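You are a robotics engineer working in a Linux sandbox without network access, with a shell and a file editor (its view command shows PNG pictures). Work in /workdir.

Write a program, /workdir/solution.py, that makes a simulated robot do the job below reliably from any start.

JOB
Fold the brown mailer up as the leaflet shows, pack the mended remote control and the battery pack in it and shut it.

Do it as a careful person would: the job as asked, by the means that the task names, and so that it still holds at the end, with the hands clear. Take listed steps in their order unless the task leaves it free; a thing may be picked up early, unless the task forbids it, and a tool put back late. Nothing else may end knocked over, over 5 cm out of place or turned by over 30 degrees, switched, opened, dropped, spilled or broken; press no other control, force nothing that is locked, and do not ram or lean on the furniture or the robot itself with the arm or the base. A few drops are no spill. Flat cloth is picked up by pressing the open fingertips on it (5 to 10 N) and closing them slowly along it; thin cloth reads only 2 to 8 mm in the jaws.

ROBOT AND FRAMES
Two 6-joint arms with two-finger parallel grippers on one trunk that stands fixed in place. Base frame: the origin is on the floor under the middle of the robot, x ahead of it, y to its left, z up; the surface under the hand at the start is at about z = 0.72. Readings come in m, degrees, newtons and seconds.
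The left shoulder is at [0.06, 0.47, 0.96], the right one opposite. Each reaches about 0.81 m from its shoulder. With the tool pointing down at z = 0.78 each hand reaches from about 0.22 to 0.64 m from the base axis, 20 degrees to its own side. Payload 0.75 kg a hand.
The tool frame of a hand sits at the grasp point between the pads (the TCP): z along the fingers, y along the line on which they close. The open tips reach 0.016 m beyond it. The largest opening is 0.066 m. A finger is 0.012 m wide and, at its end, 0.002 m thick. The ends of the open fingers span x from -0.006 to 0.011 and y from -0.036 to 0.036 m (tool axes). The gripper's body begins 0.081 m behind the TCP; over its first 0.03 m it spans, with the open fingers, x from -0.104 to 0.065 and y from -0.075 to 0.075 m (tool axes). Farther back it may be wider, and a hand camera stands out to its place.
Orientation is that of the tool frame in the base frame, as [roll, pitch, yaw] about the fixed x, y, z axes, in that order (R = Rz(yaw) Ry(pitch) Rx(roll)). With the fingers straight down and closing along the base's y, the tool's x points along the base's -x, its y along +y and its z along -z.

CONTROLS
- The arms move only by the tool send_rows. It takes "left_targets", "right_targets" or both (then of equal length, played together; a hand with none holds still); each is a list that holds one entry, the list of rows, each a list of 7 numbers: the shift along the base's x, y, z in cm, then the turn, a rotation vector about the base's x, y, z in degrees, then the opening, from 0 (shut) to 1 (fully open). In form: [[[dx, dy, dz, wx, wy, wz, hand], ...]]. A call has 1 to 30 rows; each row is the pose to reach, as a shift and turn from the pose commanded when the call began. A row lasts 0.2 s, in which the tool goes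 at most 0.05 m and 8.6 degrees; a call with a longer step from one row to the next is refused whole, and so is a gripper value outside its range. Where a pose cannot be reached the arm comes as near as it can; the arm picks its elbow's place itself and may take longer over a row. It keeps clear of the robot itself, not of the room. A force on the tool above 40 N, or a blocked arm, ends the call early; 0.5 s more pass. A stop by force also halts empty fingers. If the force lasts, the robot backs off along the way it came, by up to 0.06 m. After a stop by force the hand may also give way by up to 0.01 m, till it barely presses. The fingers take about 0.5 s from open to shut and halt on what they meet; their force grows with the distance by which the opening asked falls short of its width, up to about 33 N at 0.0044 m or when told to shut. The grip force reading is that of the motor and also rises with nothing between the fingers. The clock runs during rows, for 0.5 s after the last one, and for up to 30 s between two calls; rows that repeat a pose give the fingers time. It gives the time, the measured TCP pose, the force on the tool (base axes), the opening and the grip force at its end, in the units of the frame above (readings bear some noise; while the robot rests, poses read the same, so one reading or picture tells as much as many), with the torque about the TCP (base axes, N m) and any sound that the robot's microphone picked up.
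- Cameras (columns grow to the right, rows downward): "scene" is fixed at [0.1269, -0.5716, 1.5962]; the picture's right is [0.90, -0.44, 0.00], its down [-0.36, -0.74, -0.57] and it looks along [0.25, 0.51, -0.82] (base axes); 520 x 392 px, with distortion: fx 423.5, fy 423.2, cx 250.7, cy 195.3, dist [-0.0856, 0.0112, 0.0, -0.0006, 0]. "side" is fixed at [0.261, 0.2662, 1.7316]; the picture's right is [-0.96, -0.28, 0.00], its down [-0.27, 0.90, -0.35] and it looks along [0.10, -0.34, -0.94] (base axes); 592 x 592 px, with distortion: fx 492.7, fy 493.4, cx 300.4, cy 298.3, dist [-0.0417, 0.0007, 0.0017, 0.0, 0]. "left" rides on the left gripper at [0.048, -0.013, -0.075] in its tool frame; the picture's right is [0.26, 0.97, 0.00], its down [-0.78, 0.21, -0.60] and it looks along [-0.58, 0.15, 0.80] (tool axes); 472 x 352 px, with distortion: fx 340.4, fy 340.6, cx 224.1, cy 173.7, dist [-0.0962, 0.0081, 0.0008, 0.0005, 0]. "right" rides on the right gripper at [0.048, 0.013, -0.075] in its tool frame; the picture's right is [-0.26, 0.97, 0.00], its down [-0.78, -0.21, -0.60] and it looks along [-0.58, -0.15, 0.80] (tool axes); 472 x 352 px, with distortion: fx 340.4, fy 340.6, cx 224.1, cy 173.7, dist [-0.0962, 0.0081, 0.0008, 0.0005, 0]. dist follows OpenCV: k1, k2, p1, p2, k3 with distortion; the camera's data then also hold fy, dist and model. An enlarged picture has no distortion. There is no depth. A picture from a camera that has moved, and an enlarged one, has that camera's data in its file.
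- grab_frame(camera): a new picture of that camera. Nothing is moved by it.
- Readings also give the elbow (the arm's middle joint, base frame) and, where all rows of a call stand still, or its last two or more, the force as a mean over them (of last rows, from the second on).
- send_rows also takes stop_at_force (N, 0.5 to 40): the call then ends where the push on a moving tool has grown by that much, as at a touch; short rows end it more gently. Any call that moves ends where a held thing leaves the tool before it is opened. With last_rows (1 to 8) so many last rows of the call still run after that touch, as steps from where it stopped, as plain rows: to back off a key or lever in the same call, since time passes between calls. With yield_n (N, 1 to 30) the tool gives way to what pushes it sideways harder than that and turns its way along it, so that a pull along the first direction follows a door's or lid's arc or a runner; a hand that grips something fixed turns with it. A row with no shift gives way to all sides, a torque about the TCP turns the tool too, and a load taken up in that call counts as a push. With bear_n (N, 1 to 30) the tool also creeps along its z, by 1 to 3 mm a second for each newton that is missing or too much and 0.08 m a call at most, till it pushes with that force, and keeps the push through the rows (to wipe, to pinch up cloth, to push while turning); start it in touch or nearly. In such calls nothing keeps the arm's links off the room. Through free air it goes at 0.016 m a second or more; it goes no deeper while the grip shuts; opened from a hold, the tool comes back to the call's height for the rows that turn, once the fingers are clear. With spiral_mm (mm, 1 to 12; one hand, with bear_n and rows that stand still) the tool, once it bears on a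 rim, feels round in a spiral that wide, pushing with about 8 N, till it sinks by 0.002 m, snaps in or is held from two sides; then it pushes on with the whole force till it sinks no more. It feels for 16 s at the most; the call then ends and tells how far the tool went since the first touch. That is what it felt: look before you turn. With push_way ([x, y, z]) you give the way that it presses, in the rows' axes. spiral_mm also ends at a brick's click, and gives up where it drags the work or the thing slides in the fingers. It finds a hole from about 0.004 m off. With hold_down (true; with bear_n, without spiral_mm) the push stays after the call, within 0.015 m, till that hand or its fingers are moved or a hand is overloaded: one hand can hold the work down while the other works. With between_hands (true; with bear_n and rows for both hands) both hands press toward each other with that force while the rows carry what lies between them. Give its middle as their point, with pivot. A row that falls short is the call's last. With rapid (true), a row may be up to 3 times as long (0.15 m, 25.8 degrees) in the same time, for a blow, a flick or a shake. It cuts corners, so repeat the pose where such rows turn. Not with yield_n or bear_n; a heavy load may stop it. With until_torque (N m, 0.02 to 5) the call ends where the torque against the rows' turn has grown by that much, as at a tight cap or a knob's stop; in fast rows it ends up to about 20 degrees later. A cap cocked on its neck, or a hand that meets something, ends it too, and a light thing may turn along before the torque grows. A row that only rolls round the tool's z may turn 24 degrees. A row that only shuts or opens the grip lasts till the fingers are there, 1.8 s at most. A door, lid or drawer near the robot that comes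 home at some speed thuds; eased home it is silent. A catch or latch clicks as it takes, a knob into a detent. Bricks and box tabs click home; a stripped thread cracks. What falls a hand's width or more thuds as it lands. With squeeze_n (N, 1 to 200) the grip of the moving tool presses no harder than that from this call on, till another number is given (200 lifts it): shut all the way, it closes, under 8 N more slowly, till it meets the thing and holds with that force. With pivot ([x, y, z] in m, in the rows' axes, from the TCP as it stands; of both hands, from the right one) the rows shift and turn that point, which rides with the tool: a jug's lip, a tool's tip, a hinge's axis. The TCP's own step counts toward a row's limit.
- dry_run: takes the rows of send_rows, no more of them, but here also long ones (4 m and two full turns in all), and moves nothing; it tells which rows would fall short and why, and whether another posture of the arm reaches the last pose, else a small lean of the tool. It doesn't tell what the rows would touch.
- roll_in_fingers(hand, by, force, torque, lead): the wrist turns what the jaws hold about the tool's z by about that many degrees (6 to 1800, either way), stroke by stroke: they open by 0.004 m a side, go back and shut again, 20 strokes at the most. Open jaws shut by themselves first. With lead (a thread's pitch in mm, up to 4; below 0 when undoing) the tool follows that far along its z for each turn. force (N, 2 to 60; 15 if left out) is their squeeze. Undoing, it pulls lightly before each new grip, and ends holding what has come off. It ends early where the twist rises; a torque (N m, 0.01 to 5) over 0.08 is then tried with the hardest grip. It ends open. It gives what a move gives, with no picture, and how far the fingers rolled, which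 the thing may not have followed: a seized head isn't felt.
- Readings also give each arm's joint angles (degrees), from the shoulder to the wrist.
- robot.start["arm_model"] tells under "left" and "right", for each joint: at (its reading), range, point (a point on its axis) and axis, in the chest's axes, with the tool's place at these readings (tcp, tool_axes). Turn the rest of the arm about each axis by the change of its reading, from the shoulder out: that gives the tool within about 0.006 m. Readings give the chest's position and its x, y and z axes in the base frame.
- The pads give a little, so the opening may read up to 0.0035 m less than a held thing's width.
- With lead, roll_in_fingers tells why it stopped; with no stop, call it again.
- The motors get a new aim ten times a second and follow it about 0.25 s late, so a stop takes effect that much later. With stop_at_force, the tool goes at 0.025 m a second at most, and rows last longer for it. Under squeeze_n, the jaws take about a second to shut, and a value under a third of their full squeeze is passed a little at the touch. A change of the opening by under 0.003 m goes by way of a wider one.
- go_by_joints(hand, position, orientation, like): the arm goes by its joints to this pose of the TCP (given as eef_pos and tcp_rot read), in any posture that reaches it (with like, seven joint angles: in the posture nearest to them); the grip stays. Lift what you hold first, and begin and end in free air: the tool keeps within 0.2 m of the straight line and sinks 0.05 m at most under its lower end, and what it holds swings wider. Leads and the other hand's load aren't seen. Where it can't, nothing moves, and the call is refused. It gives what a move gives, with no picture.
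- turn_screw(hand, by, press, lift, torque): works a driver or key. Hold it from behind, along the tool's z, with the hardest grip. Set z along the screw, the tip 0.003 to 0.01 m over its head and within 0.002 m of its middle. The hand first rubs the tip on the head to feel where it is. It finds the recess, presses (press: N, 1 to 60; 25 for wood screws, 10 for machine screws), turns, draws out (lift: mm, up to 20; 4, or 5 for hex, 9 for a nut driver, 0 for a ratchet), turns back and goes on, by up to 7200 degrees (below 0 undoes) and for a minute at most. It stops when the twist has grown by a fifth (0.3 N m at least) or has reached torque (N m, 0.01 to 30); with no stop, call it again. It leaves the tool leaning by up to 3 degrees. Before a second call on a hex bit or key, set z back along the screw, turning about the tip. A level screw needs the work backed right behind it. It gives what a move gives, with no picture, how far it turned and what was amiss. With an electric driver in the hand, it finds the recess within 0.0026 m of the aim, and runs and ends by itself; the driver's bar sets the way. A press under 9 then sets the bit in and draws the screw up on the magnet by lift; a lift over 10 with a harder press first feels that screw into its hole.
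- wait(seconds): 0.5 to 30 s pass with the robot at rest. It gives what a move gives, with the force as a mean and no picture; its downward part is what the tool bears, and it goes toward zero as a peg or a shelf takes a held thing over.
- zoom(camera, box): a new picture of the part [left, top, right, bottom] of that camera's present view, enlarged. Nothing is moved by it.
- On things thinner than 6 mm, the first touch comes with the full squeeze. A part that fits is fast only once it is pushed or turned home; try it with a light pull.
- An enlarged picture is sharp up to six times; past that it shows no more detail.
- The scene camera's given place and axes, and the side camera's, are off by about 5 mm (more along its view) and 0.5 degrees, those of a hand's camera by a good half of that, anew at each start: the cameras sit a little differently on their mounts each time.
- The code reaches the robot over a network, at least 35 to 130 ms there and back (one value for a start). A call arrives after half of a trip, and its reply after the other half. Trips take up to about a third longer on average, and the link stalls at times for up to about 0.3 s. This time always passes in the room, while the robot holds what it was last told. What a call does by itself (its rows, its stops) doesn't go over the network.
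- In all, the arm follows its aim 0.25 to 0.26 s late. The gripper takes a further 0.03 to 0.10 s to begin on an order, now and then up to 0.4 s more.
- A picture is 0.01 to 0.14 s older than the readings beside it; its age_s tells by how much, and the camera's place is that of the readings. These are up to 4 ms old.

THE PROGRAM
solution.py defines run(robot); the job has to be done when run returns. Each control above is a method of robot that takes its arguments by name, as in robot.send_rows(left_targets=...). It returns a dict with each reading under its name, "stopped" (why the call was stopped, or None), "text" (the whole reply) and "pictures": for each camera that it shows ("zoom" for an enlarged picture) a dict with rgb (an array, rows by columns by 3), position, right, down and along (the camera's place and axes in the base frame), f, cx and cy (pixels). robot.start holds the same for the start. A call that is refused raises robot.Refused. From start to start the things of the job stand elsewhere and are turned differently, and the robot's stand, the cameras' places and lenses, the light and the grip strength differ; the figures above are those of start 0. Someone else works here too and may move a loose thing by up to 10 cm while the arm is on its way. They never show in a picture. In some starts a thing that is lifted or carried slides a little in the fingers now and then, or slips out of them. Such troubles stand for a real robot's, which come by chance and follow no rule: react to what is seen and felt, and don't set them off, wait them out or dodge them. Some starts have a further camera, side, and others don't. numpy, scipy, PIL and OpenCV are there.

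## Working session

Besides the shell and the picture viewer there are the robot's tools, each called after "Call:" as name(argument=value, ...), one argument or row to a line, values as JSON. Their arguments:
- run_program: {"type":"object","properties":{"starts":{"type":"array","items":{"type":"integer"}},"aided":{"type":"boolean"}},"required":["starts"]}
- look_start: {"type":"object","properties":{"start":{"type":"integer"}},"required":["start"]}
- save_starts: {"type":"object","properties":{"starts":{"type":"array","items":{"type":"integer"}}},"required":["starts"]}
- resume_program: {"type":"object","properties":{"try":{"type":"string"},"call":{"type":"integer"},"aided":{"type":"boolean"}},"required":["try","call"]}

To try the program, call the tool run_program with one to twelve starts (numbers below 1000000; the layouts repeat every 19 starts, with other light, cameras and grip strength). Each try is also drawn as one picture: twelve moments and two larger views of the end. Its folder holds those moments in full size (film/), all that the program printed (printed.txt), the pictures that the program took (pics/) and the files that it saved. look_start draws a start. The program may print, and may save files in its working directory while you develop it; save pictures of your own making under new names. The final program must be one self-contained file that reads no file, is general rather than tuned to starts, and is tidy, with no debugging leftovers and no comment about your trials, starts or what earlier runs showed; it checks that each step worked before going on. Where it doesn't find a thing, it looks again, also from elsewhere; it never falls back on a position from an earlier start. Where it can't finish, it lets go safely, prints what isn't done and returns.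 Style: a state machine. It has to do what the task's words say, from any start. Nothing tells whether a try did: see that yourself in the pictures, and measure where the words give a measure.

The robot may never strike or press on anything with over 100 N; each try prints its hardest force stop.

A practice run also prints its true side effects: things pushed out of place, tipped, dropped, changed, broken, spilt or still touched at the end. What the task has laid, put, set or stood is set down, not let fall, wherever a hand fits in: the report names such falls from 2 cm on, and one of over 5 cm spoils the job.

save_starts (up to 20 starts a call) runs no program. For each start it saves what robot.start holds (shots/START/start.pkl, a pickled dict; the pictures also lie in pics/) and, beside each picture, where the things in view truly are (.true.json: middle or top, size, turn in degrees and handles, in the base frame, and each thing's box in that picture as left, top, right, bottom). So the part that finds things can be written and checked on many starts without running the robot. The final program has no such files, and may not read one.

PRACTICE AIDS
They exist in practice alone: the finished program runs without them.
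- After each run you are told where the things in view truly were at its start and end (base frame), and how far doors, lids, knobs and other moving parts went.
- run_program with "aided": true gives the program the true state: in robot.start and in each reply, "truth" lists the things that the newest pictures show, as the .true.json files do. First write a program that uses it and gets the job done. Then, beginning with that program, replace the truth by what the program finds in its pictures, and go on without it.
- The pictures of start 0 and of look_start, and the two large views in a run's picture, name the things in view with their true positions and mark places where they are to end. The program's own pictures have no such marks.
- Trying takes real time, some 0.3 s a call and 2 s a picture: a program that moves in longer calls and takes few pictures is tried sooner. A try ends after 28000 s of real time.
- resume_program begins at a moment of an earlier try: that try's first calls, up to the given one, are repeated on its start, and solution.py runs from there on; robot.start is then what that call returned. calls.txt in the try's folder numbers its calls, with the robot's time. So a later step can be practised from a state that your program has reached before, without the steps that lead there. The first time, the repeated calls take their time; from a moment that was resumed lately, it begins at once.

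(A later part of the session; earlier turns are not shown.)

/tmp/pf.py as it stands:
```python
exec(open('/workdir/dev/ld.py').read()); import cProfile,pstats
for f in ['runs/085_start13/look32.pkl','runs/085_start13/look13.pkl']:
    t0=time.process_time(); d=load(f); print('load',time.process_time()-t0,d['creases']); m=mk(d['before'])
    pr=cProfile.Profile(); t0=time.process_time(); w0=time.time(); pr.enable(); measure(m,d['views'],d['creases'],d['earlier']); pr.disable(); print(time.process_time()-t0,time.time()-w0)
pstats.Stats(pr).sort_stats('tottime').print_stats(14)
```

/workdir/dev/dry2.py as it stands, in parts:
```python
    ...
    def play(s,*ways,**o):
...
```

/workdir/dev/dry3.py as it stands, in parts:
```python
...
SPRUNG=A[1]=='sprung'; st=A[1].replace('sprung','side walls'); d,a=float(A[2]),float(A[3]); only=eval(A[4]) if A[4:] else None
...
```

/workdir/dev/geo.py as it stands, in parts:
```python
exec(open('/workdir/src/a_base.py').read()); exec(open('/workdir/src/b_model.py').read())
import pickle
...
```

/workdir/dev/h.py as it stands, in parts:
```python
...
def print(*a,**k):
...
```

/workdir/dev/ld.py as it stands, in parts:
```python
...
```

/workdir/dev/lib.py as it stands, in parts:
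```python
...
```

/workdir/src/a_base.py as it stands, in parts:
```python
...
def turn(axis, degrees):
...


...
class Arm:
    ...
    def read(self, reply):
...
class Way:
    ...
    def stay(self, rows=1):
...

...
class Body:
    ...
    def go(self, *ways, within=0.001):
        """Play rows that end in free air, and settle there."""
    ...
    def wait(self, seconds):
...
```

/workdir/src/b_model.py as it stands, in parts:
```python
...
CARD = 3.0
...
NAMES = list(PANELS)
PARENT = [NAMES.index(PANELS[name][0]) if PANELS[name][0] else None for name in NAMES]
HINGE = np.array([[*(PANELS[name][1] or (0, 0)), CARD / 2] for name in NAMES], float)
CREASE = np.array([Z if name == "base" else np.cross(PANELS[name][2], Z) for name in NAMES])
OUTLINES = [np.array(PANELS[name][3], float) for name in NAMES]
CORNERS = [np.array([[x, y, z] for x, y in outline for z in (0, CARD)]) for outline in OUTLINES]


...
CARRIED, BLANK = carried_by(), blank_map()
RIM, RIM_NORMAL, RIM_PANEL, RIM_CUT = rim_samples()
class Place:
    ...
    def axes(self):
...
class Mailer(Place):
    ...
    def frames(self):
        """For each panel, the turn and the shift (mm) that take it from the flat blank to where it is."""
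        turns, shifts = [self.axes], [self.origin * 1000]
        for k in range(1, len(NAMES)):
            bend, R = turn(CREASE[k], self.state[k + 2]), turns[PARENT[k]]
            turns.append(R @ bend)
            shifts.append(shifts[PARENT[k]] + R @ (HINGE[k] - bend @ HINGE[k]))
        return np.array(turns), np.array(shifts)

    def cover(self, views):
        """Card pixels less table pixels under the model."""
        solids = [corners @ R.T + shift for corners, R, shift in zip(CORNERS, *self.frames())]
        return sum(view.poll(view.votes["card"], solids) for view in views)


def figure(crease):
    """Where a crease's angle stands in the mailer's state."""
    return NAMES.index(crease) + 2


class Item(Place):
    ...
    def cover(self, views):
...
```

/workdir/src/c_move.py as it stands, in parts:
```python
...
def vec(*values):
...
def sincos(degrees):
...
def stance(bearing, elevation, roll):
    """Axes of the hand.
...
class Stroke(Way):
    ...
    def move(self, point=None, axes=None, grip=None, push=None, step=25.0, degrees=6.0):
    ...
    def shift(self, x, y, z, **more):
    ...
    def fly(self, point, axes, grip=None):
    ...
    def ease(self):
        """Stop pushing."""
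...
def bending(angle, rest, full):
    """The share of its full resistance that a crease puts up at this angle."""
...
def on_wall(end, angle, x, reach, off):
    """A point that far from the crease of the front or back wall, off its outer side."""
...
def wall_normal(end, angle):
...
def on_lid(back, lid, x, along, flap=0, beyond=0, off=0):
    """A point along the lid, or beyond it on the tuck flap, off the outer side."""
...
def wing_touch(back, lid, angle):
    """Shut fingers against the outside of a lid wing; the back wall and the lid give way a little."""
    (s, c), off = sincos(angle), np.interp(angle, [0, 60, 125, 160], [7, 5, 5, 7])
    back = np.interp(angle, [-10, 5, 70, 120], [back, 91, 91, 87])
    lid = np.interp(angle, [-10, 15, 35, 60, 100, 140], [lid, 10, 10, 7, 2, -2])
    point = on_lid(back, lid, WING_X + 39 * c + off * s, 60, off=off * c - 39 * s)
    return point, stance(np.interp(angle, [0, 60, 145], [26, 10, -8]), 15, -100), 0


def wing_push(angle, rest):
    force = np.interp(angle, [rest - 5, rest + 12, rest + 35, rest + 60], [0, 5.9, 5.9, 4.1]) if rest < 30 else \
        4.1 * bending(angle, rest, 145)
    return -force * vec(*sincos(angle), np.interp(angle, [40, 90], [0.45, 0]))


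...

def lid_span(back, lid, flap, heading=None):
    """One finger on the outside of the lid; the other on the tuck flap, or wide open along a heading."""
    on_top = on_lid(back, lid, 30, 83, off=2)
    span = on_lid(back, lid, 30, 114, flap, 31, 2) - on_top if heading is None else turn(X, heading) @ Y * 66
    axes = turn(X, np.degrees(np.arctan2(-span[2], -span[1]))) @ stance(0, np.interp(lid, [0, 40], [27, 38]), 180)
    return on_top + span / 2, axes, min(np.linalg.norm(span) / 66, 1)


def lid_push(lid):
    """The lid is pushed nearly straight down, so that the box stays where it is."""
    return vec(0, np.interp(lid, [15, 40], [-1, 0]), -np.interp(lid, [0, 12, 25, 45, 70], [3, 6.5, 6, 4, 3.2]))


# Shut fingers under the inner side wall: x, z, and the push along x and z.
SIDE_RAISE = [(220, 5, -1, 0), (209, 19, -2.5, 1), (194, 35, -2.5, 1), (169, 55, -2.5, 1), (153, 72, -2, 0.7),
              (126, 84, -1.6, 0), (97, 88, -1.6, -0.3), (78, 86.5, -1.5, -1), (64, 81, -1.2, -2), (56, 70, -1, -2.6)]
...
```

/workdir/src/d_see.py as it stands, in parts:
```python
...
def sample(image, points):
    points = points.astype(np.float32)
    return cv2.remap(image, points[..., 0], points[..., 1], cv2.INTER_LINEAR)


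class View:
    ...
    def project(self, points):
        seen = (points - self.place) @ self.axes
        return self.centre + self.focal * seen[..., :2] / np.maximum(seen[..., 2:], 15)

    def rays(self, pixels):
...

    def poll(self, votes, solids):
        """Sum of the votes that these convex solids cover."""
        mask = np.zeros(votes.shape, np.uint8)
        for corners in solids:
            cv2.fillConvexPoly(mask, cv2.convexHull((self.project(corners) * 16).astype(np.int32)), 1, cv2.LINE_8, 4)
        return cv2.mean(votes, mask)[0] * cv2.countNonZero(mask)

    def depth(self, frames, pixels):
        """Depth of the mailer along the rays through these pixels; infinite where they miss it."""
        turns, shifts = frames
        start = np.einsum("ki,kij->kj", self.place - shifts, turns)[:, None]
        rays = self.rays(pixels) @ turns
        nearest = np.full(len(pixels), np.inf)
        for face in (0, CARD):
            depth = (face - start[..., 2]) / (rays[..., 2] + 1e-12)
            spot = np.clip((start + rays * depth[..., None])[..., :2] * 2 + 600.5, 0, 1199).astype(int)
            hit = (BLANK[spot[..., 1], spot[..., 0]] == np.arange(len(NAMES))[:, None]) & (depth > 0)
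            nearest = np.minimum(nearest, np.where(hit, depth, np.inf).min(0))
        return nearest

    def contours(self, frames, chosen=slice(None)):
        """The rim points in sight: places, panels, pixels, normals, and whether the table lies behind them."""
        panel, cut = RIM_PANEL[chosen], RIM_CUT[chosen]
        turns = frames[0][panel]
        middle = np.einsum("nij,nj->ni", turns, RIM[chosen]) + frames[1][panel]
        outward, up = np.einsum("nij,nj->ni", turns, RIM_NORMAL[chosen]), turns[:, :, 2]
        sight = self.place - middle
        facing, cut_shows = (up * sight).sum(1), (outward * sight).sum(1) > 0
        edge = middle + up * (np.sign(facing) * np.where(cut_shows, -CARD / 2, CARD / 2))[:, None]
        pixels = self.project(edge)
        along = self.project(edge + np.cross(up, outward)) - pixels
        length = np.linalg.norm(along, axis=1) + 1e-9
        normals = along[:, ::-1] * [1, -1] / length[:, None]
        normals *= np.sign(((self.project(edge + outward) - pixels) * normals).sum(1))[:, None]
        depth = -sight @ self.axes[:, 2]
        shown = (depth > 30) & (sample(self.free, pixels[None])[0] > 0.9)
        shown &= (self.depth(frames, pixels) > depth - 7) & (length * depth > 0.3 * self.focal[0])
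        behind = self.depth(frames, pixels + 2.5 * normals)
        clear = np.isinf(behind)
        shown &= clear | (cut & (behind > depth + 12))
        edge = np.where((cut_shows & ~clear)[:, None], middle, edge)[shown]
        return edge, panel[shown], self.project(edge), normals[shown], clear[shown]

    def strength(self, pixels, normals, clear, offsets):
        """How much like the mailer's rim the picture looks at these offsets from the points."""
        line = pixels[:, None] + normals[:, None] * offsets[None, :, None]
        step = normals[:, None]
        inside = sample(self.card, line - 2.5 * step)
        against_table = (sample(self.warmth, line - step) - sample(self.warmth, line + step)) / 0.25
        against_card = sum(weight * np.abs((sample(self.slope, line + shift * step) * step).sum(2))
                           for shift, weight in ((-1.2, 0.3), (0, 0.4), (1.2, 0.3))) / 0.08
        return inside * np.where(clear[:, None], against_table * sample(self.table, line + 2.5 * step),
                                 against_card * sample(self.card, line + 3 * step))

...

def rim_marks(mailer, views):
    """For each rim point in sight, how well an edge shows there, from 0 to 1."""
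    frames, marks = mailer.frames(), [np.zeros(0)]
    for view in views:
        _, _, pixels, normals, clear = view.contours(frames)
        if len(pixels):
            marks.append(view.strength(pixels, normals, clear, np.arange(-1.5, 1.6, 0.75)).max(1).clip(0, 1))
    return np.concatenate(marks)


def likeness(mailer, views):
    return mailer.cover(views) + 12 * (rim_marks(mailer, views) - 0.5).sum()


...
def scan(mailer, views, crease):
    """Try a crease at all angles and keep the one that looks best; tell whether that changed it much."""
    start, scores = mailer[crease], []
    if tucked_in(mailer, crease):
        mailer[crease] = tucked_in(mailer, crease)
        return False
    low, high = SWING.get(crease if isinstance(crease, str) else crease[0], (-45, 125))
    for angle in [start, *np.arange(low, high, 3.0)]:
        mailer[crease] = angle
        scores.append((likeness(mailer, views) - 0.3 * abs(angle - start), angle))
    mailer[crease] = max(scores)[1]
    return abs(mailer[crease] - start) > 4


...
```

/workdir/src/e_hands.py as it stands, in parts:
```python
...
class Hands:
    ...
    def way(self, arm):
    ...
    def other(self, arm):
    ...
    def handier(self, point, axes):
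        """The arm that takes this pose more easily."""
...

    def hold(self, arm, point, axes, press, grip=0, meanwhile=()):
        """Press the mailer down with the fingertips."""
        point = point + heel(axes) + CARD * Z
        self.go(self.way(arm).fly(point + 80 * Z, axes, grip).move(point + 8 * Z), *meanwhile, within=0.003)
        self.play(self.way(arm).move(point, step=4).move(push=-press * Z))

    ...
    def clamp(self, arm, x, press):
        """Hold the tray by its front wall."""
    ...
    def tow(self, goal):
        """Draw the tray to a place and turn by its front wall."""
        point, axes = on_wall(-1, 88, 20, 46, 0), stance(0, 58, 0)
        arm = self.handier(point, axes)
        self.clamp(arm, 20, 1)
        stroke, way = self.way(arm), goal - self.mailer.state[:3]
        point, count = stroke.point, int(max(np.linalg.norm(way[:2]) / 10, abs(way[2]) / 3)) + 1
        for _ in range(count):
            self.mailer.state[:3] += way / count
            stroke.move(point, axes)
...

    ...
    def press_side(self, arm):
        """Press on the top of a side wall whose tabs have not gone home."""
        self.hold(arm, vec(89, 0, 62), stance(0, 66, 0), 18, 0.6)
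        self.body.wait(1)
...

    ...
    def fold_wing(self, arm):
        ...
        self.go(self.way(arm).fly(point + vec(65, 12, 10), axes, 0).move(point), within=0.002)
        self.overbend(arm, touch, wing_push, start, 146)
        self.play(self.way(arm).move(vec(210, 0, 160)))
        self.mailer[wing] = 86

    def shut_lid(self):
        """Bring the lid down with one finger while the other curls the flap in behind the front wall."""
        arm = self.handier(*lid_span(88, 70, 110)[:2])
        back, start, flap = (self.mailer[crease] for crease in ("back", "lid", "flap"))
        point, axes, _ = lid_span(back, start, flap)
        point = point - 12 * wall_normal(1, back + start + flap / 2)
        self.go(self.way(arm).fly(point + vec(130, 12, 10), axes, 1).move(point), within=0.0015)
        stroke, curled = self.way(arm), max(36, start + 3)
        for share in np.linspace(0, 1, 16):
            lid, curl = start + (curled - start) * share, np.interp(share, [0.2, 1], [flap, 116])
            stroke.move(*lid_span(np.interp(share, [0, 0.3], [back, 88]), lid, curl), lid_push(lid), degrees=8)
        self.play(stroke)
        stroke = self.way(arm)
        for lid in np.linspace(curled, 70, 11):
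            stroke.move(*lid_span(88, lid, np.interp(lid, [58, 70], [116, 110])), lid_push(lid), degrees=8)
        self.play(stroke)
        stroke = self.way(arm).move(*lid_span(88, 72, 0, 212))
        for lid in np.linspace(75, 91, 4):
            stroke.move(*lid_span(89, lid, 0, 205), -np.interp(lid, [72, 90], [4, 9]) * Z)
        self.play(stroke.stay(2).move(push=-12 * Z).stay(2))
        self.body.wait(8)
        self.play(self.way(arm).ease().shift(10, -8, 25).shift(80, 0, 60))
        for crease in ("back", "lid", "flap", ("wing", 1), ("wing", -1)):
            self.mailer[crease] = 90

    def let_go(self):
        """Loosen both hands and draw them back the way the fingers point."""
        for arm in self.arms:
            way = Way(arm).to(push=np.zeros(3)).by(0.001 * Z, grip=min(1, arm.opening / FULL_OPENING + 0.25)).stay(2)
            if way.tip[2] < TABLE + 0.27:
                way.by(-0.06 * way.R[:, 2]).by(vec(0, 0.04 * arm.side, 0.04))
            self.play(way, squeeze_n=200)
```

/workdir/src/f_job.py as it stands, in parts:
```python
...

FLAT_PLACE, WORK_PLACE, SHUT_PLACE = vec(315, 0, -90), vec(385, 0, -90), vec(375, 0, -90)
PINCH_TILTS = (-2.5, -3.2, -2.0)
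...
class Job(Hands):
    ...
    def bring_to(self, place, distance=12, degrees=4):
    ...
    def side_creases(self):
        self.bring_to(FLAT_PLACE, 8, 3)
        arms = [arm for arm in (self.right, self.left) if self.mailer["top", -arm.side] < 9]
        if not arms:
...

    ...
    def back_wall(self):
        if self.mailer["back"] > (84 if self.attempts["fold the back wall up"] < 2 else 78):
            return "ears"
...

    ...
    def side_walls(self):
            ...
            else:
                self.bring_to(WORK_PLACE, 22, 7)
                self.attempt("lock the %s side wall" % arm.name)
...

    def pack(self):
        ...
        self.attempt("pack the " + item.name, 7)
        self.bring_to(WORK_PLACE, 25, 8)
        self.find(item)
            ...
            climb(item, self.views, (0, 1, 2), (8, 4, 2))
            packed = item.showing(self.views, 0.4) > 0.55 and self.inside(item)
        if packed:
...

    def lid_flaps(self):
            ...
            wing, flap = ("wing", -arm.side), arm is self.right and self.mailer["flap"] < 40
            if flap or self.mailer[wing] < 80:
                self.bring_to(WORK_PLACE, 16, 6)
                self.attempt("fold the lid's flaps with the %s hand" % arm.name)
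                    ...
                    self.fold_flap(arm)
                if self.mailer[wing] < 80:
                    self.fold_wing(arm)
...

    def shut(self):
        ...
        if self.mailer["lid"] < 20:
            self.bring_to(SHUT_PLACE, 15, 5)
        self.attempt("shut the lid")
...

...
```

```bash
cd /workdir && kill -- -$(cat /tmp/bash_jobs.1000/4317b4d07076/pid); python3 - <<'E'
s=open('src/d_see.py').read()
a=s.index('    def poll('); b=s.index('    def contours(')
s=s[:a]+'''    def poll(self, votes, solids):
        """Sum of the votes that these convex solids cover."""
        mask = np.zeros(votes.shape, np.uint8)
        for corners in (self.project(np.asarray(solids)) * 16).astype(np.int32):
            cv2.fillConvexPoly(mask, cv2.convexHull(corners), 1, cv2.LINE_8, 4)
        return float(np.vdot(votes, mask))

    def depth(self, frames, pixels):
        """Depth of the mailer along the rays through these pixels; infinite where they miss it."""
        corners, (u, v) = self.project(solids_of(frames)), pixels.T
        low, high = corners.min(1), corners.max(1)
        panel, k = np.nonzero((u > low[:, :1]) & (u < high[:, :1]) & (v > low[:, 1:]) & (v < high[:, 1:]))
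        start = np.einsum("ki,kij->kj", self.place - frames[1], frames[0])[panel].T
        rays = (self.rays(pixels) @ frames[0])[panel, k].T
        nearest = np.full(len(pixels), np.inf)
        for face in (0, CARD):
            depth = (face - start[2]) / (rays[2] + 1e-12)
            column, row = ((start[:2] + rays[:2] * depth) * 2 + 600.5).clip(0, 1199).astype(int)
            hit = (BLANK[row, column] == panel) & (depth > 0)
            np.minimum.at(nearest, k[hit], depth[hit])
        return nearest

'''+s[b:]
a=s.index('    def contours('); b=s.index('    def strength(')
s=s[:a]+'''    def contours(self, frames, stride=1):
        """The rim points in sight: places, panels, pixels, normals, and whether the table lies behind them."""
        panel, cut = RIM_PANEL[::stride], RIM_CUT[::stride]
        turns = frames[0][panel]
        middle = np.einsum("nij,nj->ni", turns, RIM[::stride]) + frames[1][panel]
        outward, up = np.einsum("nij,nj->ni", turns, RIM_NORMAL[::stride]), turns[:, :, 2]
        sight = self.place - middle
        facing, cut_shows = np.einsum("ni,ni->n", up, sight), np.einsum("ni,ni->n", outward, sight) > 0
        edge = middle + up * (np.sign(facing) * np.where(cut_shows, -CARD / 2, CARD / 2))[:, None]
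        pixels = self.project(edge)
        along = self.project(edge + np.cross(up, outward)) - pixels
        length = np.hypot(*along.T) + 1e-9
        normals = along[:, ::-1] * [1, -1] / length[:, None]
        normals *= np.sign(np.einsum("ni,ni->n", self.project(edge + outward) - pixels, normals))[:, None]
        depth = -sight @ self.axes[:, 2]
        shown = (depth > 30) & (sample(self.free, pixels[None])[0] > 0.9) & (length * depth > 0.3 * self.focal[0])
        before, behind = np.full((2, len(shown)), np.inf)
        before[shown], behind[shown] = self.depth(frames, np.r_[pixels[shown], (pixels + 2.5 * normals)[shown]]).reshape(2, -1)
        clear = np.isinf(behind)
        shown &= (before > depth - 7) & (clear | (cut & (behind > depth + 12)))
        edge = np.where((cut_shows & ~clear)[:, None], middle, edge)[shown]
        return edge, panel[shown], self.project(edge), normals[shown], clear[shown]

'''+s[b:]
s=s.replace('''        against_card = sum(weight * np.abs((sample(self.slope, line + shift * step) * step).sum(2))
''','''        against_card = sum(weight * np.abs(np.einsum("nki,ni->nk", sample(self.slope, line + shift * step), normals))
''')
s=s.replace('''        line = pixels[:, None] + normals[:, None] * offsets[None, :, None]
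        step = normals[:, None]
''','''        line = (pixels[:, None] + normals[:, None] * offsets[None, :, None]).astype(np.float32)
        step = np.repeat(normals[:, None], len(offsets), 1).astype(np.float32)
''')
s=s.replace("    points = points.astype(np.float32)\n    return cv2.remap(image, points[..., 0], points[..., 1], cv2.INTER_LINEAR)","    return cv2.remap(image, np.ascontiguousarray(points, np.float32), None, cv2.INTER_LINEAR)")
s=s.replace('''        return self.centre + self.focal * seen[..., :2] / np.maximum(seen[..., 2:], 15)
''','''        depth = np.maximum(seen[..., 2], 15)
        return np.stack([self.centre[k] + self.focal[k] * seen[..., k] / depth for k in (0, 1)], -1)
''')
open('src/d_see.py','w').write(s)
s=open('src/b_model.py').read()
s=s.replace('''CORNERS = [np.array([[x, y, z] for x, y in outline for z in (0, CARD)]) for outline in OUTLINES]
''','''CORNERS = np.array([[[x, y, z] for x, y in np.resize(outline, (12, 2)) for z in (0, CARD)] for outline in OUTLINES])
''')
s=s.replace('''        turns, shifts = [self.axes], [self.origin * 1000]
        for k in range(1, len(NAMES)):
            bend, R = turn(CREASE[k], self.state[k + 2]), turns[PARENT[k]]
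            turns.append(R @ bend)
            shifts.append(shifts[PARENT[k]] + R @ (HINGE[k] - bend @ HINGE[k]))
        return np.array(turns), np.array(shifts)
''','''        turns = Rotation.from_rotvec(CREASE * self.state[2:, None], degrees=True).as_matrix()
        shifts = HINGE - np.einsum("kij,kj->ki", turns, HINGE)
        shifts[0] = self.origin * 1000
        for k, parent in enumerate(PARENT[1:], 1):
            turns[k], shifts[k] = turns[parent] @ turns[k], shifts[parent] + turns[parent] @ shifts[k]
        return turns, shifts
''')
s=s.replace('''        solids = [corners @ R.T + shift for corners, R, shift in zip(CORNERS, *self.frames())]
''','''        solids = solids_of(self.frames())
''')
s=s.replace('''def figure(crease):''','''def solids_of(frames):
    """The corners of each panel."""
    return CORNERS @ frames[0].transpose(0, 2, 1) + frames[1][:, None]


def figure(crease):''')
open('src/b_model.py','w').write(s)
E
python3 -c "
exec(open('/workdir/dev/lib.py').read()); print([len(o) for o in OUTLINES])"; python3 /tmp/pf.py 2>&1 | head -26 | cut -c1-150
```

```text
[4, 12, 4, 4, 12, 6, 6, 9, 4, 4, 12, 6, 6, 9, 4, 4, 12]
load 0.06174411600000007 (('wing', 1), ('wing', -1), 'flap')
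5.934742346 5.936066389083862
load 0.0625518550000006 ('front', 'back', ('back ear', 1), ('front ear', 1))
7.967021735 7.970014333724976
         605875 function calls in 7.970 seconds

   Ordered by: internal time
   List reduced from 152 to 14 due to restriction <14>

   ncalls  tottime  percall  cumtime  percall filename:lineno(function)
     1546    2.251    0.001    3.217    0.002 /workdir/src/d_see.py:88(depth)
     1546    0.847    0.001    5.169    0.003 /workdir/src/d_see.py:103(contours)
    13914    0.789    0.000    0.789    0.000 {remap}
    15599    0.598    0.000    0.598    0.000 {built-in method numpy._core._multiarray_umath.c_einsum}
     9554    0.484    0.000    0.693    0.000 /workdir/src/d_see.py:41(project)
     1546    0.340    0.000    0.340    0.000 {method 'nonzero' of 'numpy.ndarray' objects}
     1649    0.308    0.000    0.341    0.000 /workdir/src/b_model.py:120(frames)
     1680    0.308    0.000    0.707    0.000 /workdir/src/d_see.py:81(poll)
     1546    0.233    0.000    1.478    0.001 /workdir/src/d_see.py:126(strength)
     1546    0.189    0.000    0.210    0.000 /workdir/src/d_see.py:46(rays)
     5538    0.151    0.000    0.151    0.000 {method 'reduce' of 'numpy.ufunc' objects}
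    28560    0.132    0.000    0.132    0.000 {fillConvexPoly}
    28560    0.114    0.000    0.114    0.000 {convexHull}

bash: kill: (-11432) - No such process
```

```bash
cd /workdir && tail -7 /tmp/tm_old0.txt | cut -c1-420; wc -l /tmp/tm_old0.txt; python3 - <<'E'
s=open('src/d_see.py').read()
s=s.replace('''def rim_marks(mailer, views):''','''def rim_marks(mailer, views, stride=1):''')
s=s.replace('''clear = view.contours(frames)
        if len(pixels):''','''clear = view.contours(frames, stride)
        if len(pixels):''')
s=s.replace('''def likeness(mailer, views):
    return mailer.cover(views) + 12 * (rim_marks(mailer, views) - 0.5).sum()
''','''def likeness(mailer, views, stride=1):
    return mailer.cover(views) + 12 * stride * (rim_marks(mailer, views, stride) - 0.5).sum()
''')
s=s.replace('''        scores.append((likeness(mailer, views) - 0.3''','''        scores.append((likeness(mailer, views, 2) - 0.3''')
open('src/d_see.py','w').write(s)
E
(time python3 dev/tm.py '085_start1*' 0) > /tmp/tm_new0.txt 2>&1; tail -7 /tmp/tm_new0.txt | cut -c1-420; wc -l /tmp/tm_new0.txt
```

```text
085_start16/look15 True 586 0.96 [-0.7  0.2  0.1] Rt=-12 Ri=12 Lt=-11 Li=11 | truth 
rms {'x': 0.6, 'y': 0.5, 'yaw': 0.1, 'front': 0.9, 'back': 0.8, 'lid': 1.1, 'flap': 1.5, 'Rfe': 0.7, 'Rbe': 0.4, 'Rw': 10.7, 'Ro': 1.5, 'Rt': 5.3, 'Ri': 5.6, 'Lfe': 0.8, 'Lbe': 0.7, 'Lw': 2.8, 'Lo': 1.1, 'Lt': 3.2, 'Li': 3.1}
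n 165 time 7.306009113427365 38.23051691055298 agree pct [73.5 90.6 94.4 96.9]

real	10m17.191s
user	19m51.452s
sys	0m2.557s
57 /tmp/tm_old0.txt
085_start16/look15 True 586 0.96 [-0.7  0.2  0.1] Rt=-12 Ri=12 Lt=-11 Li=11 | truth 
rms {'x': 0.6, 'y': 0.5, 'yaw': 0.1, 'front': 0.9, 'back': 0.8, 'lid': 1.1, 'flap': 1.5, 'Rfe': 0.8, 'Rbe': 0.4, 'Rw': 8.0, 'Ro': 1.5, 'Rt': 5.3, 'Ri': 5.6, 'Lfe': 0.8, 'Lbe': 0.7, 'Lw': 2.9, 'Lo': 1.1, 'Lt': 3.2, 'Li': 3.2}
n 165 time 2.272993966304895 9.3823823928833 agree pct [74.4 90.7 94.5 96.7]

real	3m18.738s
user	6m28.462s
sys	0m2.130s
64 /tmp/tm_new0.txt
```

```bash
cd /workdir && grep -v "Rt=-\|Lt=-\|Rt=[0-9]* Ri=-" /tmp/tm_new0.txt | cut -c1-200 | head -30
```

```text
085_start1/look50 True 953 0.95 [-0.3  0.5 -0.1] Rw=4 Lw=3 | truth flap=53 Rw=88 Lw=86
085_start1/look51 True 966 0.92 [-0.1  1.1 -0.1] Rw=5 Lw=3 | truth 
085_start1/look52 True 617 0.98 [ 0.1  0.3 -0. ] Rw=14 Lw=8 | truth lid=55 flap=90 Rw=88 Lw=88
085_start1/look53 True 618 0.96 [ 0.   0.3 -0.1] back=3 lid=-3 Rw=19 Ro=3 Lw=14 Lo=3 | truth lid=55 flap=90 Rw=88 Lw=88
085_start1/look54 True 674 0.96 [ 0.2 -0.1 -0.2] Rw=21 Ro=5 Lw=19 Lo=3 | truth lid=55 flap=90 Rw=88 Lw=88
085_start1/look55 True 657 0.98 [ 0.3  0.1 -0.2] Rw=10 Ro=4 Lw=-6 | truth lid=55 flap=43 Rw=88 Lw=88
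085_start11/look21 True 873 0.98 [-0.6  0.4 -0.1] Rw=-3 Lt=9 Li=-10 | truth Lo=52 Lt=54 Li=46
085_start11/look36 True 957 0.97 [0.3 0.3 0. ] Rw=4 | truth flap=53 Rw=90 Lw=81
085_start12/look19 True 349 0.75 [-0.  -2.3  0.2] Ro=4 | truth Lo=50 Lt=50 Li=2
085_start13/look19 True 363 0.83 [-0.5 -1.7 -0. ] Rw=-3 Ro=4 | truth Lo=49 Lt=50 Li=2
085_start13/look20 True 798 0.97 [-1.  -0.1 -0.3] lid=3 Lt=14 Li=-14 | truth Lo=52 Lt=53 Li=50
085_start13/look33 True 947 0.98 [-1.1  0.6 -0. ] Lw=4 | truth flap=54 Rw=85 Lw=85
085_start13/look35 True 752 0.95 [-0.6  0.6  0.1] Rw=-7 Lw=8 | truth lid=55 flap=43 Rw=88 Lw=88
085_start13/look36 True 649 0.93 [-0.2  0.6  0.1] Rw=-3 Lw=5 Lo=3 | truth lid=57 flap=20 Rw=88 Lw=88
085_start13/look38 True 628 0.94 [0.  0.8 0. ] Rw=-73 Lw=8 | truth lid=57 flap=6 Rw=88 Lw=88
085_start14/look25 True 340 0.74 [ 0.4 -2.6  0. ] Ro=4 Lfe=-3 | truth Lo=49 Lt=50 Li=3
085_start14/look26 True 756 0.93 [-0.8 -0.   0.1] Rw=-3 Lt=10 Li=-9 | truth Lo=52 Lt=54 Li=49
085_start14/look27 True 804 0.93 [-0.1  0.   0.1] Lt=14 Li=-12 | truth 
085_start14/look41 True 966 0.95 [-0.1 -0.3  0.3] Rw=5 Lw=6 Lo=3 | truth flap=50 Rw=84 Lw=80
085_start14/look42 True 890 0.97 [-0.2  0.2  0.1] Lw=4 | truth 
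085_start14/look43 True 906 0.96 [0.1 0.5 0. ] Rw=3 Lw=4 | truth 
rms {'x': 0.6, 'y': 0.5, 'yaw': 0.1, 'front': 0.9, 'back': 0.8, 'lid': 1.1, 'flap': 1.5, 'Rfe': 0.8, 'Rbe': 0.4, 'Rw': 8.0, 'Ro': 1.5, 'Rt': 5.3, 'Ri': 5.6, 'Lfe': 0.8, 'Lbe': 0.7, 'Lw': 2.9, 'Lo': 1.
n 165 time 2.272993966304895 9.3823823928833 agree pct [74.4 90.7 94.5 96.7]

real	3m18.738s
user	6m28.462s
sys	0m2.130s
```

```bash
cd /workdir && cat dev/dry3.py && cat dev/bs.py | head -40
```

```text
# dry3.py state  dist deg : dry run from a state with the box off by up to the tolerance
import sys; A=sys.argv; __name__='x'; exec(open('/workdir/dev/dry2.py').read())
SPRUNG=A[1]=='sprung'; st=A[1].replace('sprung','side walls'); d,a=float(A[2]),float(A[3]); only=eval(A[4]) if A[4:] else None
def mkset(off):
    def setup(job):
        m=job.mailer; m.state[:3]=WORK_PLACE+off; job.bring_to=lambda *a:None; order=['ears','side walls','pack','lid flaps','shut','retry']; n=order.index(st)
        m['front']=m['back']=86; m['lid']=3
        for s in (1,-1):
            m['top',s]=12
            if n>0: m['front ear',s]=m['back ear',s]=88
            if n>1: m['outer',s],m['top',s],m['inner',s]=90,81,98; m['front']=89
            if n>3: m['wing',s]=87; m['flap']=55
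        if SPRUNG:
            for s in (1,-1): m['outer',s]=m['top',s]=m['inner',s]=52
        if n>4: m['lid']=54; m['back']=91
        job.tabs.update(left=2,right=2); job.stand_back(*job.arms)
    return setup
for off in [(d,0,a),(d,0,-a),(-d,0,a),(-d,0,-a),(0,d,a),(0,d,-a),(0,-d,a),(0,-d,-a)]:
    print(off,end=' '); dry(0,(0,0,0),2,only,mkset(np.array(off)),st.replace('retry','shut'))
__name__='x'; exec(open('/workdir/dev/dry2.py').read())
st=pickle.load(open('/workdir/shots/0/start.pkl','rb')); arm=Arm('left',st)
def clr(P,L,m,ex=(),tip=False):
    out={}
    for name,Rp,tp,poly in zip(NAMES,*m.frames(),OUTLINES):
        if any(z in str(name) for z in ex): continue
        p=(P-tp)@Rp; mm=(np.abs(p[:,2]-1.5)<25)&((L!='tip')|tip)
        if mm.any(): sd=polyd(p[mm,:2],poly); dd=np.hypot(np.maximum(sd,0),p[mm,2]-1.5)-1.5; out[short(name)]=(round(dd.min(),1),str(L[mm][dd.argmin()]))
    return min((v[0],k,v[1]) for k,v in out.items()) if out else (99,'','')
def tray(x,y,yaw,back=84,lid=0,flap=55):
    m=Mailer(x,y,yaw); m['front']=88; m['back']=back; m['lid']=lid; m['flap']=flap
    for s in (1,-1): m['front ear',s]=m['back ear',s]=90; m['outer',s],m['top',s],m['inner',s]=90,81,98; m['wing',s]=92
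    return m
if sys.argv[1:]==['s']:
  res=[]
  for X0 in (350,365):
   for x in (20,35):
    for z in (25,42):
     for b in range(24,50,4):
      for el in range(6,46,6):
       for roll in range(-180,180,30):
        ax=stance(b,el,roll); pt=vec(x,62+5,z)
        rooms=[arm.room(*Stroke(arm,Mailer(X0+dx,dy,-90+da)).world(pt,ax)) for dx,dy,da in ((12,0,4),(12,0,-4),(8,-8,-4),(-12,0,4))]
        if min(rooms)<4: continue
        m=tray(X0,0,-90,88,-2); tip,R=Stroke(arm,m).world(pt,ax); P,L=handpts(0,-1); P=tip*1000+P@R.T
        tb=(P[:,2]-720).min()
        if tb<10: continue
        loc=m.within(P/1000); t=loc[L=='tip']; f=loc[(L=='fing')&(np.abs(loc[:,0])<101)]
        margin=f[:,1].min()-t[:,1].min()
        c=clr(P[L!='fing'],L[L!='fing'],m)
        if c[0]>8: res.append((round(margin,1),X0,x,z,b,el,roll,round(min(rooms)),round(tb),c,round(67-t[:,1].min(),1)))
  for X0 in (350,365):
   for x in (20,35):
    print(X0,x); [print('  ',r) for r in sorted([r for r in res if r[1]==X0 and r[2]==x],key=lambda r:-min(r[0],1.5)*10-min(r[7],15)-min(r[9][0],15))[:6]]
```

```bash
cd /workdir && cat dev/dry2.py; grep -h "shut\|look3[4-9]" runs/085_start11/log.txt | cut -c1-200 | tail; ls runs/085_start11 | head -80 | tr '\n' ' '
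```

```text
# dry run of the production moves: perfect arms; reach, slab, table, card, hand-hand
exec(open('/workdir/dev/lib.py').read()); import traceback
g=open('/workdir/dev/geo.py').read(); exec(g[g.index('def boxpts'):])
from scipy.spatial import cKDTree
EXEMPT={'raise_back':'back lid flap wing','fold_front':'front','fold_back':'back lid flap wing','fold_ear':'ear','right_front':'front','right_back':'back','raise_side':'outer top inner ear','roll_side':'outer top inner ear','clamp':'front','unclamp':'front','fold_flap':'flap','fold_wing':'wing','shut_lid':'lid flap wing back','pinch_up':'top inner'}
def short(n): return n if isinstance(n,str) else ('R' if n[1]>0 else 'L')+''.join(w[0] for w in n[0].split())
def dry(k,off=(0,0,0),lim=6,only=None,setup=None,state='begin'):
    class Rb: start=pickle.load(open('/workdir/shots/%d/start.pkl'%k,'rb')); Refused=KeyError
    t=json.load(open(glob.glob('/workdir/shots/%d/pics/*scene.true.json'%k)[0])); t=t if isinstance(t,list) else t.get('things',t)
    for f in glob.glob('/workdir/shots/%d/pics/*.true.json'%k): u=json.load(open(f)); t+=u if isinstance(u,list) else u['things']
    T={x['name']:x for x in t}; secs=[0]; seen=set()
    def play(s,*ways,**o):
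        n=max(len(w.rows) for w in ways); secs[0]+=0.2*n+0.6; worst={}; st=[f for f in traceback.extract_stack() if f.filename.endswith(('e_hands.py','f_job.py'))]; fn=[f.name for f in st]
        ex=' '.join(EXEMPT.get(f,'') for f in fn).split(); m=job.mailer; FR=m.frames()
        def put(k,v,i,l=''):
            if k not in worst or v<worst[k][0]: worst[k]=(round(float(v)),i,str(l))
        for w in ways: w.stay(n-len(w.rows))
        for i in range(n):
            for w in ways: a=w.arm; a.q=a.goal=w.rows[i][0]; a.grip=w.rows[i][1]; a.push=w.rows[i][2]; a.opening=0.066*a.grip
            if only and not set(only)&set(fn): continue
            C={}
            for h,a in s.arms.items(): tip,R=a.pose(); P,L=handpts(66*a.grip,-a.side); C[h]=tip*1000+P@R.T,L
            for w in ways:
                a=w.arm; P,L=C[a.name]; h=a.name[0]; q=a.q
                put(h+'room',np.degrees(min((q-JOINT_LOW).min(),(JOINT_HIGH-q).min(),abs(q[4]),q[2]-0.3)),i,np.degrees(q).round())
                mm=(L!='tip')&(L!='fing'); z=P[mm,2]-720; put(h+'table',z.min(),i,L[mm][z.argmin()])
                kk=np.maximum(P[:,0]-185,P[:,2]-840); put(h+'slab',kk.min(),i,L[kk.argmin()])
                for name,Rp,tp,poly in zip(NAMES,*FR,OUTLINES):
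                    if abs(Rp[2,2]-1)<1e-3 and tp[2]<725 or any(z in str(name) for z in ex): continue
                    p=(P-tp)@Rp; mm=(np.abs(p[:,2]-1.5)<9)&(L!='tip')
                    if mm.any(): sd=polyd(p[mm,:2],poly); dd=np.hypot(np.maximum(sd,0),p[mm,2]-1.5)-1.5; put(h+':'+short(name),dd.min()+4,i,L[mm][dd.argmin()])
            D=cKDTree(C['left'][0]).query(C['right'][0][::2])[0]; put('hands',D.min()-4-20*('survey' in fn),i,C['right'][1][::2][D.argmin()])
        if s.__dict__.get('width') and a.grip==0: a.opening=s.width/1000
        if fn[-1]=='nip': ways[0].arm.opening=0.06
        bad={k:v for k,v in worst.items() if v[0]<lim}; key=(st[-1].lineno,tuple(bad))
        if bad and key not in seen: seen.add(key); print(k,'>'.join(fn[1:]),st[-1].lineno,'of',n,bad)
    Body.play=play; Body.regain=Body.take=Body.settle=lambda s,*a,**k:None; Body.wait=lambda s,t:secs.__setitem__(0,secs[0]+t)
    job=Job(Rb); job.picture=lambda arm=None:None; first=[1]; G=globals()
    def measure(m,v,c,e):
        if m['front']>80 and first: first.pop(); m.state[:3]+=off; 
        if m['back ear',-1]>80 and m['front']==86: m['front']=m['back']=80
        job.body.width=0; job.tabs.update(left=2,right=2); return True
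    def search(m,*a): x=T['brown mailer']; m.state[:3]=*np.array(x['centre'][:2])*1000,x['yaw']
    def spot(it,v): x=[T[n] for n in T if it.name in n][0]; it.state[:]=*np.array(x['centre'][:2])*1000,x['yaw']+90*(it.colour=='dark'); job.body.width=it.size[it.colour=='dark']; return True
    Item.showing=lambda *a:1; G.update(climb=lambda *a:0,measure=measure,search=search,spot=spot,fit=lambda *a,**k:None)
    def rec(): traceback.print_exc(limit=-4); raise GiveUp('dry')
    job.recover=lambda:(_ for _ in ()).throw(GiveUp('dry'))
    add=Way.add
    def add2(s,q):
        try: add0(s,q)
        except Trouble: print(k,'UNREACHABLE',[(f.name,f.lineno) for f in traceback.extract_stack() if f.filename.endswith(('e_hands.py','f_job.py'))][1:],None if q is None else np.degrees(q),np.degrees(s.q)); raise
    Way.add=add2
    if setup: setup(job)
    job.run(state); print(k,'%.0f s'%secs[0])
add0=Way.add
if __name__=='__main__':
    for k in eval(sys.argv[1]): dry(k,*[eval(a) for a in sys.argv[2:]])
look35 926s [384.8   6.9 -94.2] front=88 flap=53 Rw=90 Lw=1 | err [0.1 0.3 0. ] Rfe=-5 Lfe=-5 q0.98 
look36 981s [387.4   5.9 -93.9] flap=53 Rw=90 Lw=81 | err [0.3 0.3 0. ] Rfe=-5 Lfe=-5 q0.98 
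-- m32 shut (call 340)
look37 1030s [333.4  42.  -95. ] back=91 lid=29 Rw=90 Lw=83 Lt=94 Li=86 | err [-0.2 -0.3  0. ] Rfe=-5 Rbe=-4 Rw=-9 Lfe=-5 Lw=-5 Lt=-13 Li=13 q0.94 
shut: stopped in row 8 (left hand): the force on the tool passed its limit at 40 N (the readings are from after the stop); the commanded pose is now the measured one
look38 1086s [306.8  64.2 -88.3] lid=34 flap=76 Lw=86 | err [-0.7  0.4  0.1] Lt=-13 Li=12 q0.95 
shut: it found no way there; nothing moved
look39 1139s [305.2  82.6 -88.7] lid=37 | err [-0.3  0.8  0.3] Lw=42 Lt=-13 Li=12 q0.93 
shut: it found no way there; nothing moved
Not done: could not shut the lid; the steps from 'shut' on are left.
calls.txt film film.png item25.pkl item26.pkl item27.pkl item29.pkl item30.pkl item31.pkl item32.pkl item34.pkl log.txt look02.pkl look03.pkl look04.pkl look05.pkl look06.pkl look07.pkl look08.pkl look09.pkl look10.pkl look11.pkl look12.pkl look13.pkl look14.pkl look15.pkl look16.pkl look17.pkl look18.pkl look19.pkl look20.pkl look21.pkl look22.pkl look23.pkl look24.pkl look28.pkl look33.pkl look35.pkl look36.pkl look37.pkl look38.pkl look39.pkl look40.pkl mark01.pkl mark02.pkl mark03.pkl mark04.pkl mark05.pkl mark06.pkl mark07.pkl mark08.pkl mark09.pkl mark10.pkl mark11.pkl mark12.pkl mark13.pkl mark14.pkl mark15.pkl mark16.pkl mark17.pkl mark18.pkl mark19.pkl mark20.pkl mark21.pkl mark22.pkl mark23.pkl mark24.pkl mark25.pkl mark26.pkl mark27.pkl mark28.pkl mark29.pkl mark30.pkl mark31.pkl mark32.pkl mark33.pkl mark34.pkl mark35.pkl mark36.pkl pics 
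```

```bash
cd /workdir && python3 - <<'E'
def sub(f,*pairs):
    s=open(f).read()
    for a,b in zip(pairs[::2],pairs[1::2]):
        assert s.count(a)==1,(f,a,s.count(a)); s=s.replace(a,b)
    open(f,'w').write(s)
open('dev/ed.py','w').write('''def sub(f,*pairs):
    f='/workdir/'+f; s=open(f).read()
    for a,b in zip(pairs[::2],pairs[1::2]):
        assert s.count(a)==1,(f,a,s.count(a)); s=s.replace(a,b)
    open(f,'w').write(s)
def between(f,a,b,new):
    f='/workdir/'+f; s=open(f).read(); i=s.index(a); j=s.index(b,i) if b else len(s); open(f,'w').write(s[:i]+new+s[j:])
''')
exec(open('dev/ed.py').read())
between('src/c_move.py','def lid_span(','# Shut fingers under the inner','''def lid_span(back, lid, flap, heading=None):
    """One finger on the outside of the lid; the other on the tuck flap, or wide open along a heading."""
    on_top = on_lid(back, lid, 15, 82, off=2)
    span = on_lid(back, lid, 15, 114, flap, 32, 2) - on_top if heading is None else turn(X, heading) @ Y * 66
    axes = turn(X, np.degrees(np.arctan2(-span[2], -span[1]))) @ stance(0, np.interp(lid, [0, 40], [27, 38]), 180)
    return on_top + span / 2, axes, min(np.linalg.norm(span) / 66, 1)


def lid_push(lid, bent, curled):
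    """Bending the lid takes a push across it, curling the flap one along it; both are given as shares."""
    s, c = sincos(lid)
    return 6.5 * curled * vec(0, s, -c) - bent * (3 - 1.4 * curled) * vec(0, c, s)


''')
sub('src/c_move.py','stance(np.interp(angle, [0, 60, 145], [26, 10, -8]), 15, -100)','stance(np.interp(angle, [0, 60, 160], [26, 10, -12]), 15, -100)',
'4.1 * bending(angle, rest, 145)','4.1 * bending(angle, rest, 150)')
between('src/e_hands.py','    def shut_lid(','    def let_go(','''    def shut_lid(self):
        """Bring the lid down with one finger while the other curls the flap in behind the front wall."""
        arm = self.handier(*lid_span(88, 70, 110)[:2])
        holder = self.other(arm)
        back, start, flap = (self.mailer[crease] for crease in ("back", "lid", "flap"))
        point, axes, _ = lid_span(back, start, flap)
        point = point - 12 * wall_normal(1, back + start + flap / 2)
        self.hold(holder, vec(92, -22, 62), stance(0, 40, 0), 15, 0.7,
                  [self.way(arm).fly(point + vec(145, 12, 10), axes, 1)], above=vec(45, 0, 45))
        self.go(self.way(arm).move(point), within=0.0015)
        stroke, curled = self.way(arm), max(36, start + 3)
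        for share in np.linspace(0, 1, 16):
            lid, curl = start + (curled - start) * share, np.interp(share, [0.2, 1], [flap, 118])
            stroke.move(*lid_span(np.interp(share, [0, 0.3], [back, 88]), lid, curl),
                        lid_push(lid, min(1, 4 * share), bending(curl, flap, flap)), degrees=8)
        self.play(stroke)
        stroke = self.way(arm)
        for lid in np.linspace(curled, 69, 10):
            stroke.move(*lid_span(88, lid, np.interp(lid, [62, 69], [118, 114])), lid_push(lid, 1, 1), degrees=8)
        self.play(stroke)
        self.play(self.way(arm).move(*lid_span(88, 71, 0, 212), lid_push(71, 1.3, 0)).move(*lid_span(89, 76, 0, 208), -5 * Z))
        self.play(self.way(holder).ease().shift(4, 0, 6).shift(70, 0, 60))
        stroke = self.way(arm)
        for lid in np.linspace(80, 91, 4):
            stroke.move(*lid_span(89, lid, 0, 205), -np.interp(lid, [76, 90], [5, 10]) * Z)
        self.play(stroke.stay(2).move(push=-13 * Z).stay(2))
        self.body.wait(8)
        self.play(self.way(arm).ease().shift(10, -8, 25).shift(80, 0, 60))
        for crease in ("back", "lid", "flap", ("wing", 1), ("wing", -1)):
            self.mailer[crease] = 90

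''')
sub('src/e_hands.py','grip=0, meanwhile=()):\n        """Press the mailer','grip=0, meanwhile=(), above=80 * Z):\n        """Press the mailer','fly(point + 80 * Z, axes, grip)','fly(point + above, axes, grip)',
'self.hold(arm, vec(89, 0, 62), stance(0, 66, 0), 18, 0.6)','self.hold(arm, vec(92, -18, 62), turn(X, 10) @ stance(0, 82, 0), 18)',
'wing_push, start, 146)','wing_push, start, 160)','self.mailer[wing] = 86','self.mailer[wing] = 90',
'''        point, axes = on_wall(-1, 88, 20, 46, 0), stance(0, 58, 0)
        arm = self.handier(point, axes)
        self.clamp(arm, 20, 1)
''','''        x, axes = -45 if max(self.mailer["wing", side] for side in (1, -1)) > 25 else 20, stance(0, 58, 0)
        arm = self.handier(on_wall(-1, 88, x, 46, 0), axes)
        self.clamp(arm, x, 1)
''')
sub('src/f_job.py','FLAT_PLACE, WORK_PLACE, SHUT_PLACE = vec(315, 0, -90), vec(385, 0, -90), vec(375, 0, -90)','FLAT_PLACE, WORK_PLACE, TRAY_PLACE = vec(315, 0, -90), vec(383, 0, -90), vec(372, 0, -90)',
'self.bring_to(WORK_PLACE, 25, 8)','self.bring_to(TRAY_PLACE, 25, 8)','self.bring_to(WORK_PLACE, 16, 6)','self.bring_to(TRAY_PLACE, 16, 7)','self.bring_to(SHUT_PLACE, 15, 5)','self.bring_to(TRAY_PLACE, 18, 7)',
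'self.bring_to(WORK_PLACE, 22, 7)','self.bring_to(TRAY_PLACE, 22, 7)',
'if self.mailer["top", -arm.side] < 9]','\n                if self.mailer["top", -arm.side] + self.mailer["inner", -arm.side] < 7.5]',
'self.mailer["back"] > (84 if self.attempts["fold the back wall up"] < 2 else 78)','self.mailer["back"] > 79',
'0.4) > 0.55','0.4) > 0.45',
'if flap or self.mailer[wing] < 80:','if flap or self.mailer[wing] < 86:','                if self.mailer[wing] < 80:','                if self.mailer[wing] < 86:')
s=open('dev/dry3.py').read()
s=s.replace("m.state[:3]=WORK_PLACE+off;","m.state[:3]=(WORK_PLACE if st in('ears','front wall','back wall','walls upright') else TRAY_PLACE)+off;").replace("order=['ears',","order=['front wall','back wall','ears','walls upright',").replace("n=order.index(st)","n=order.index(st)-3")
s=s.replace("if n>0: m['front ear'","if n>-1: m['front ear'").replace("        if SPRUNG:","        if n==-3: m['front'],m['back']=0,36\n        if n==-2: m['back']=36\n        if n==0: m['front']=m['back']=79\n        if SPRUNG:").replace("job.tabs.update(left=2,right=2);","job.tabs.update(left=2*(n!=1),right=2*(n!=1));")
open('dev/dry3.py','w').write(s)
sub('dev/dry2.py',"job.body.width=0; job.tabs.update(left=2,right=2); return True","job.body.width=0; job.tabs.update(left=2*(only!=['press_side']),right=2*(only!=['press_side'])); return True")
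E
sed -i 's/(self.right, self.left) $/(self.right, self.left)/' src/f_job.py
(python3 dev/dry3.py shut 18 7 "['shut_lid']" > /tmp/d1.txt 2>&1 &  python3 dev/dry3.py 'lid flaps' 16 7 "['fold_wing']" > /tmp/d2.txt 2>&1; wait); cut -c1-250 /tmp/d1.txt /tmp/d2.txt
```

```text
(18.0, 0, 7.0) The mailer is folded, packed and shut.
0 35 s
(18.0, 0, -7.0) The mailer is folded, packed and shut.
0 36 s
(-18.0, 0, 7.0) The mailer is folded, packed and shut.
0 35 s
(-18.0, 0, -7.0) The mailer is folded, packed and shut.
0 35 s
(0, 18.0, 7.0) The mailer is folded, packed and shut.
0 35 s
(0, 18.0, -7.0) The mailer is folded, packed and shut.
0 35 s
(0, -18.0, 7.0) The mailer is folded, packed and shut.
0 35 s
(0, -18.0, -7.0) The mailer is folded, packed and shut.
0 35 s
(16.0, 0, 7.0) The mailer is folded, packed and shut.
0 111 s
(16.0, 0, -7.0) The mailer is folded, packed and shut.
0 112 s
(-16.0, 0, 7.0) The mailer is folded, packed and shut.
0 111 s
(-16.0, 0, -7.0) The mailer is folded, packed and shut.
0 112 s
(0, 16.0, 7.0) The mailer is folded, packed and shut.
0 111 s
(0, 16.0, -7.0) The mailer is folded, packed and shut.
0 112 s
(0, -16.0, 7.0) The mailer is folded, packed and shut.
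0 111 s
(0, -16.0, -7.0) The mailer is folded, packed and shut.
0 112 s
```

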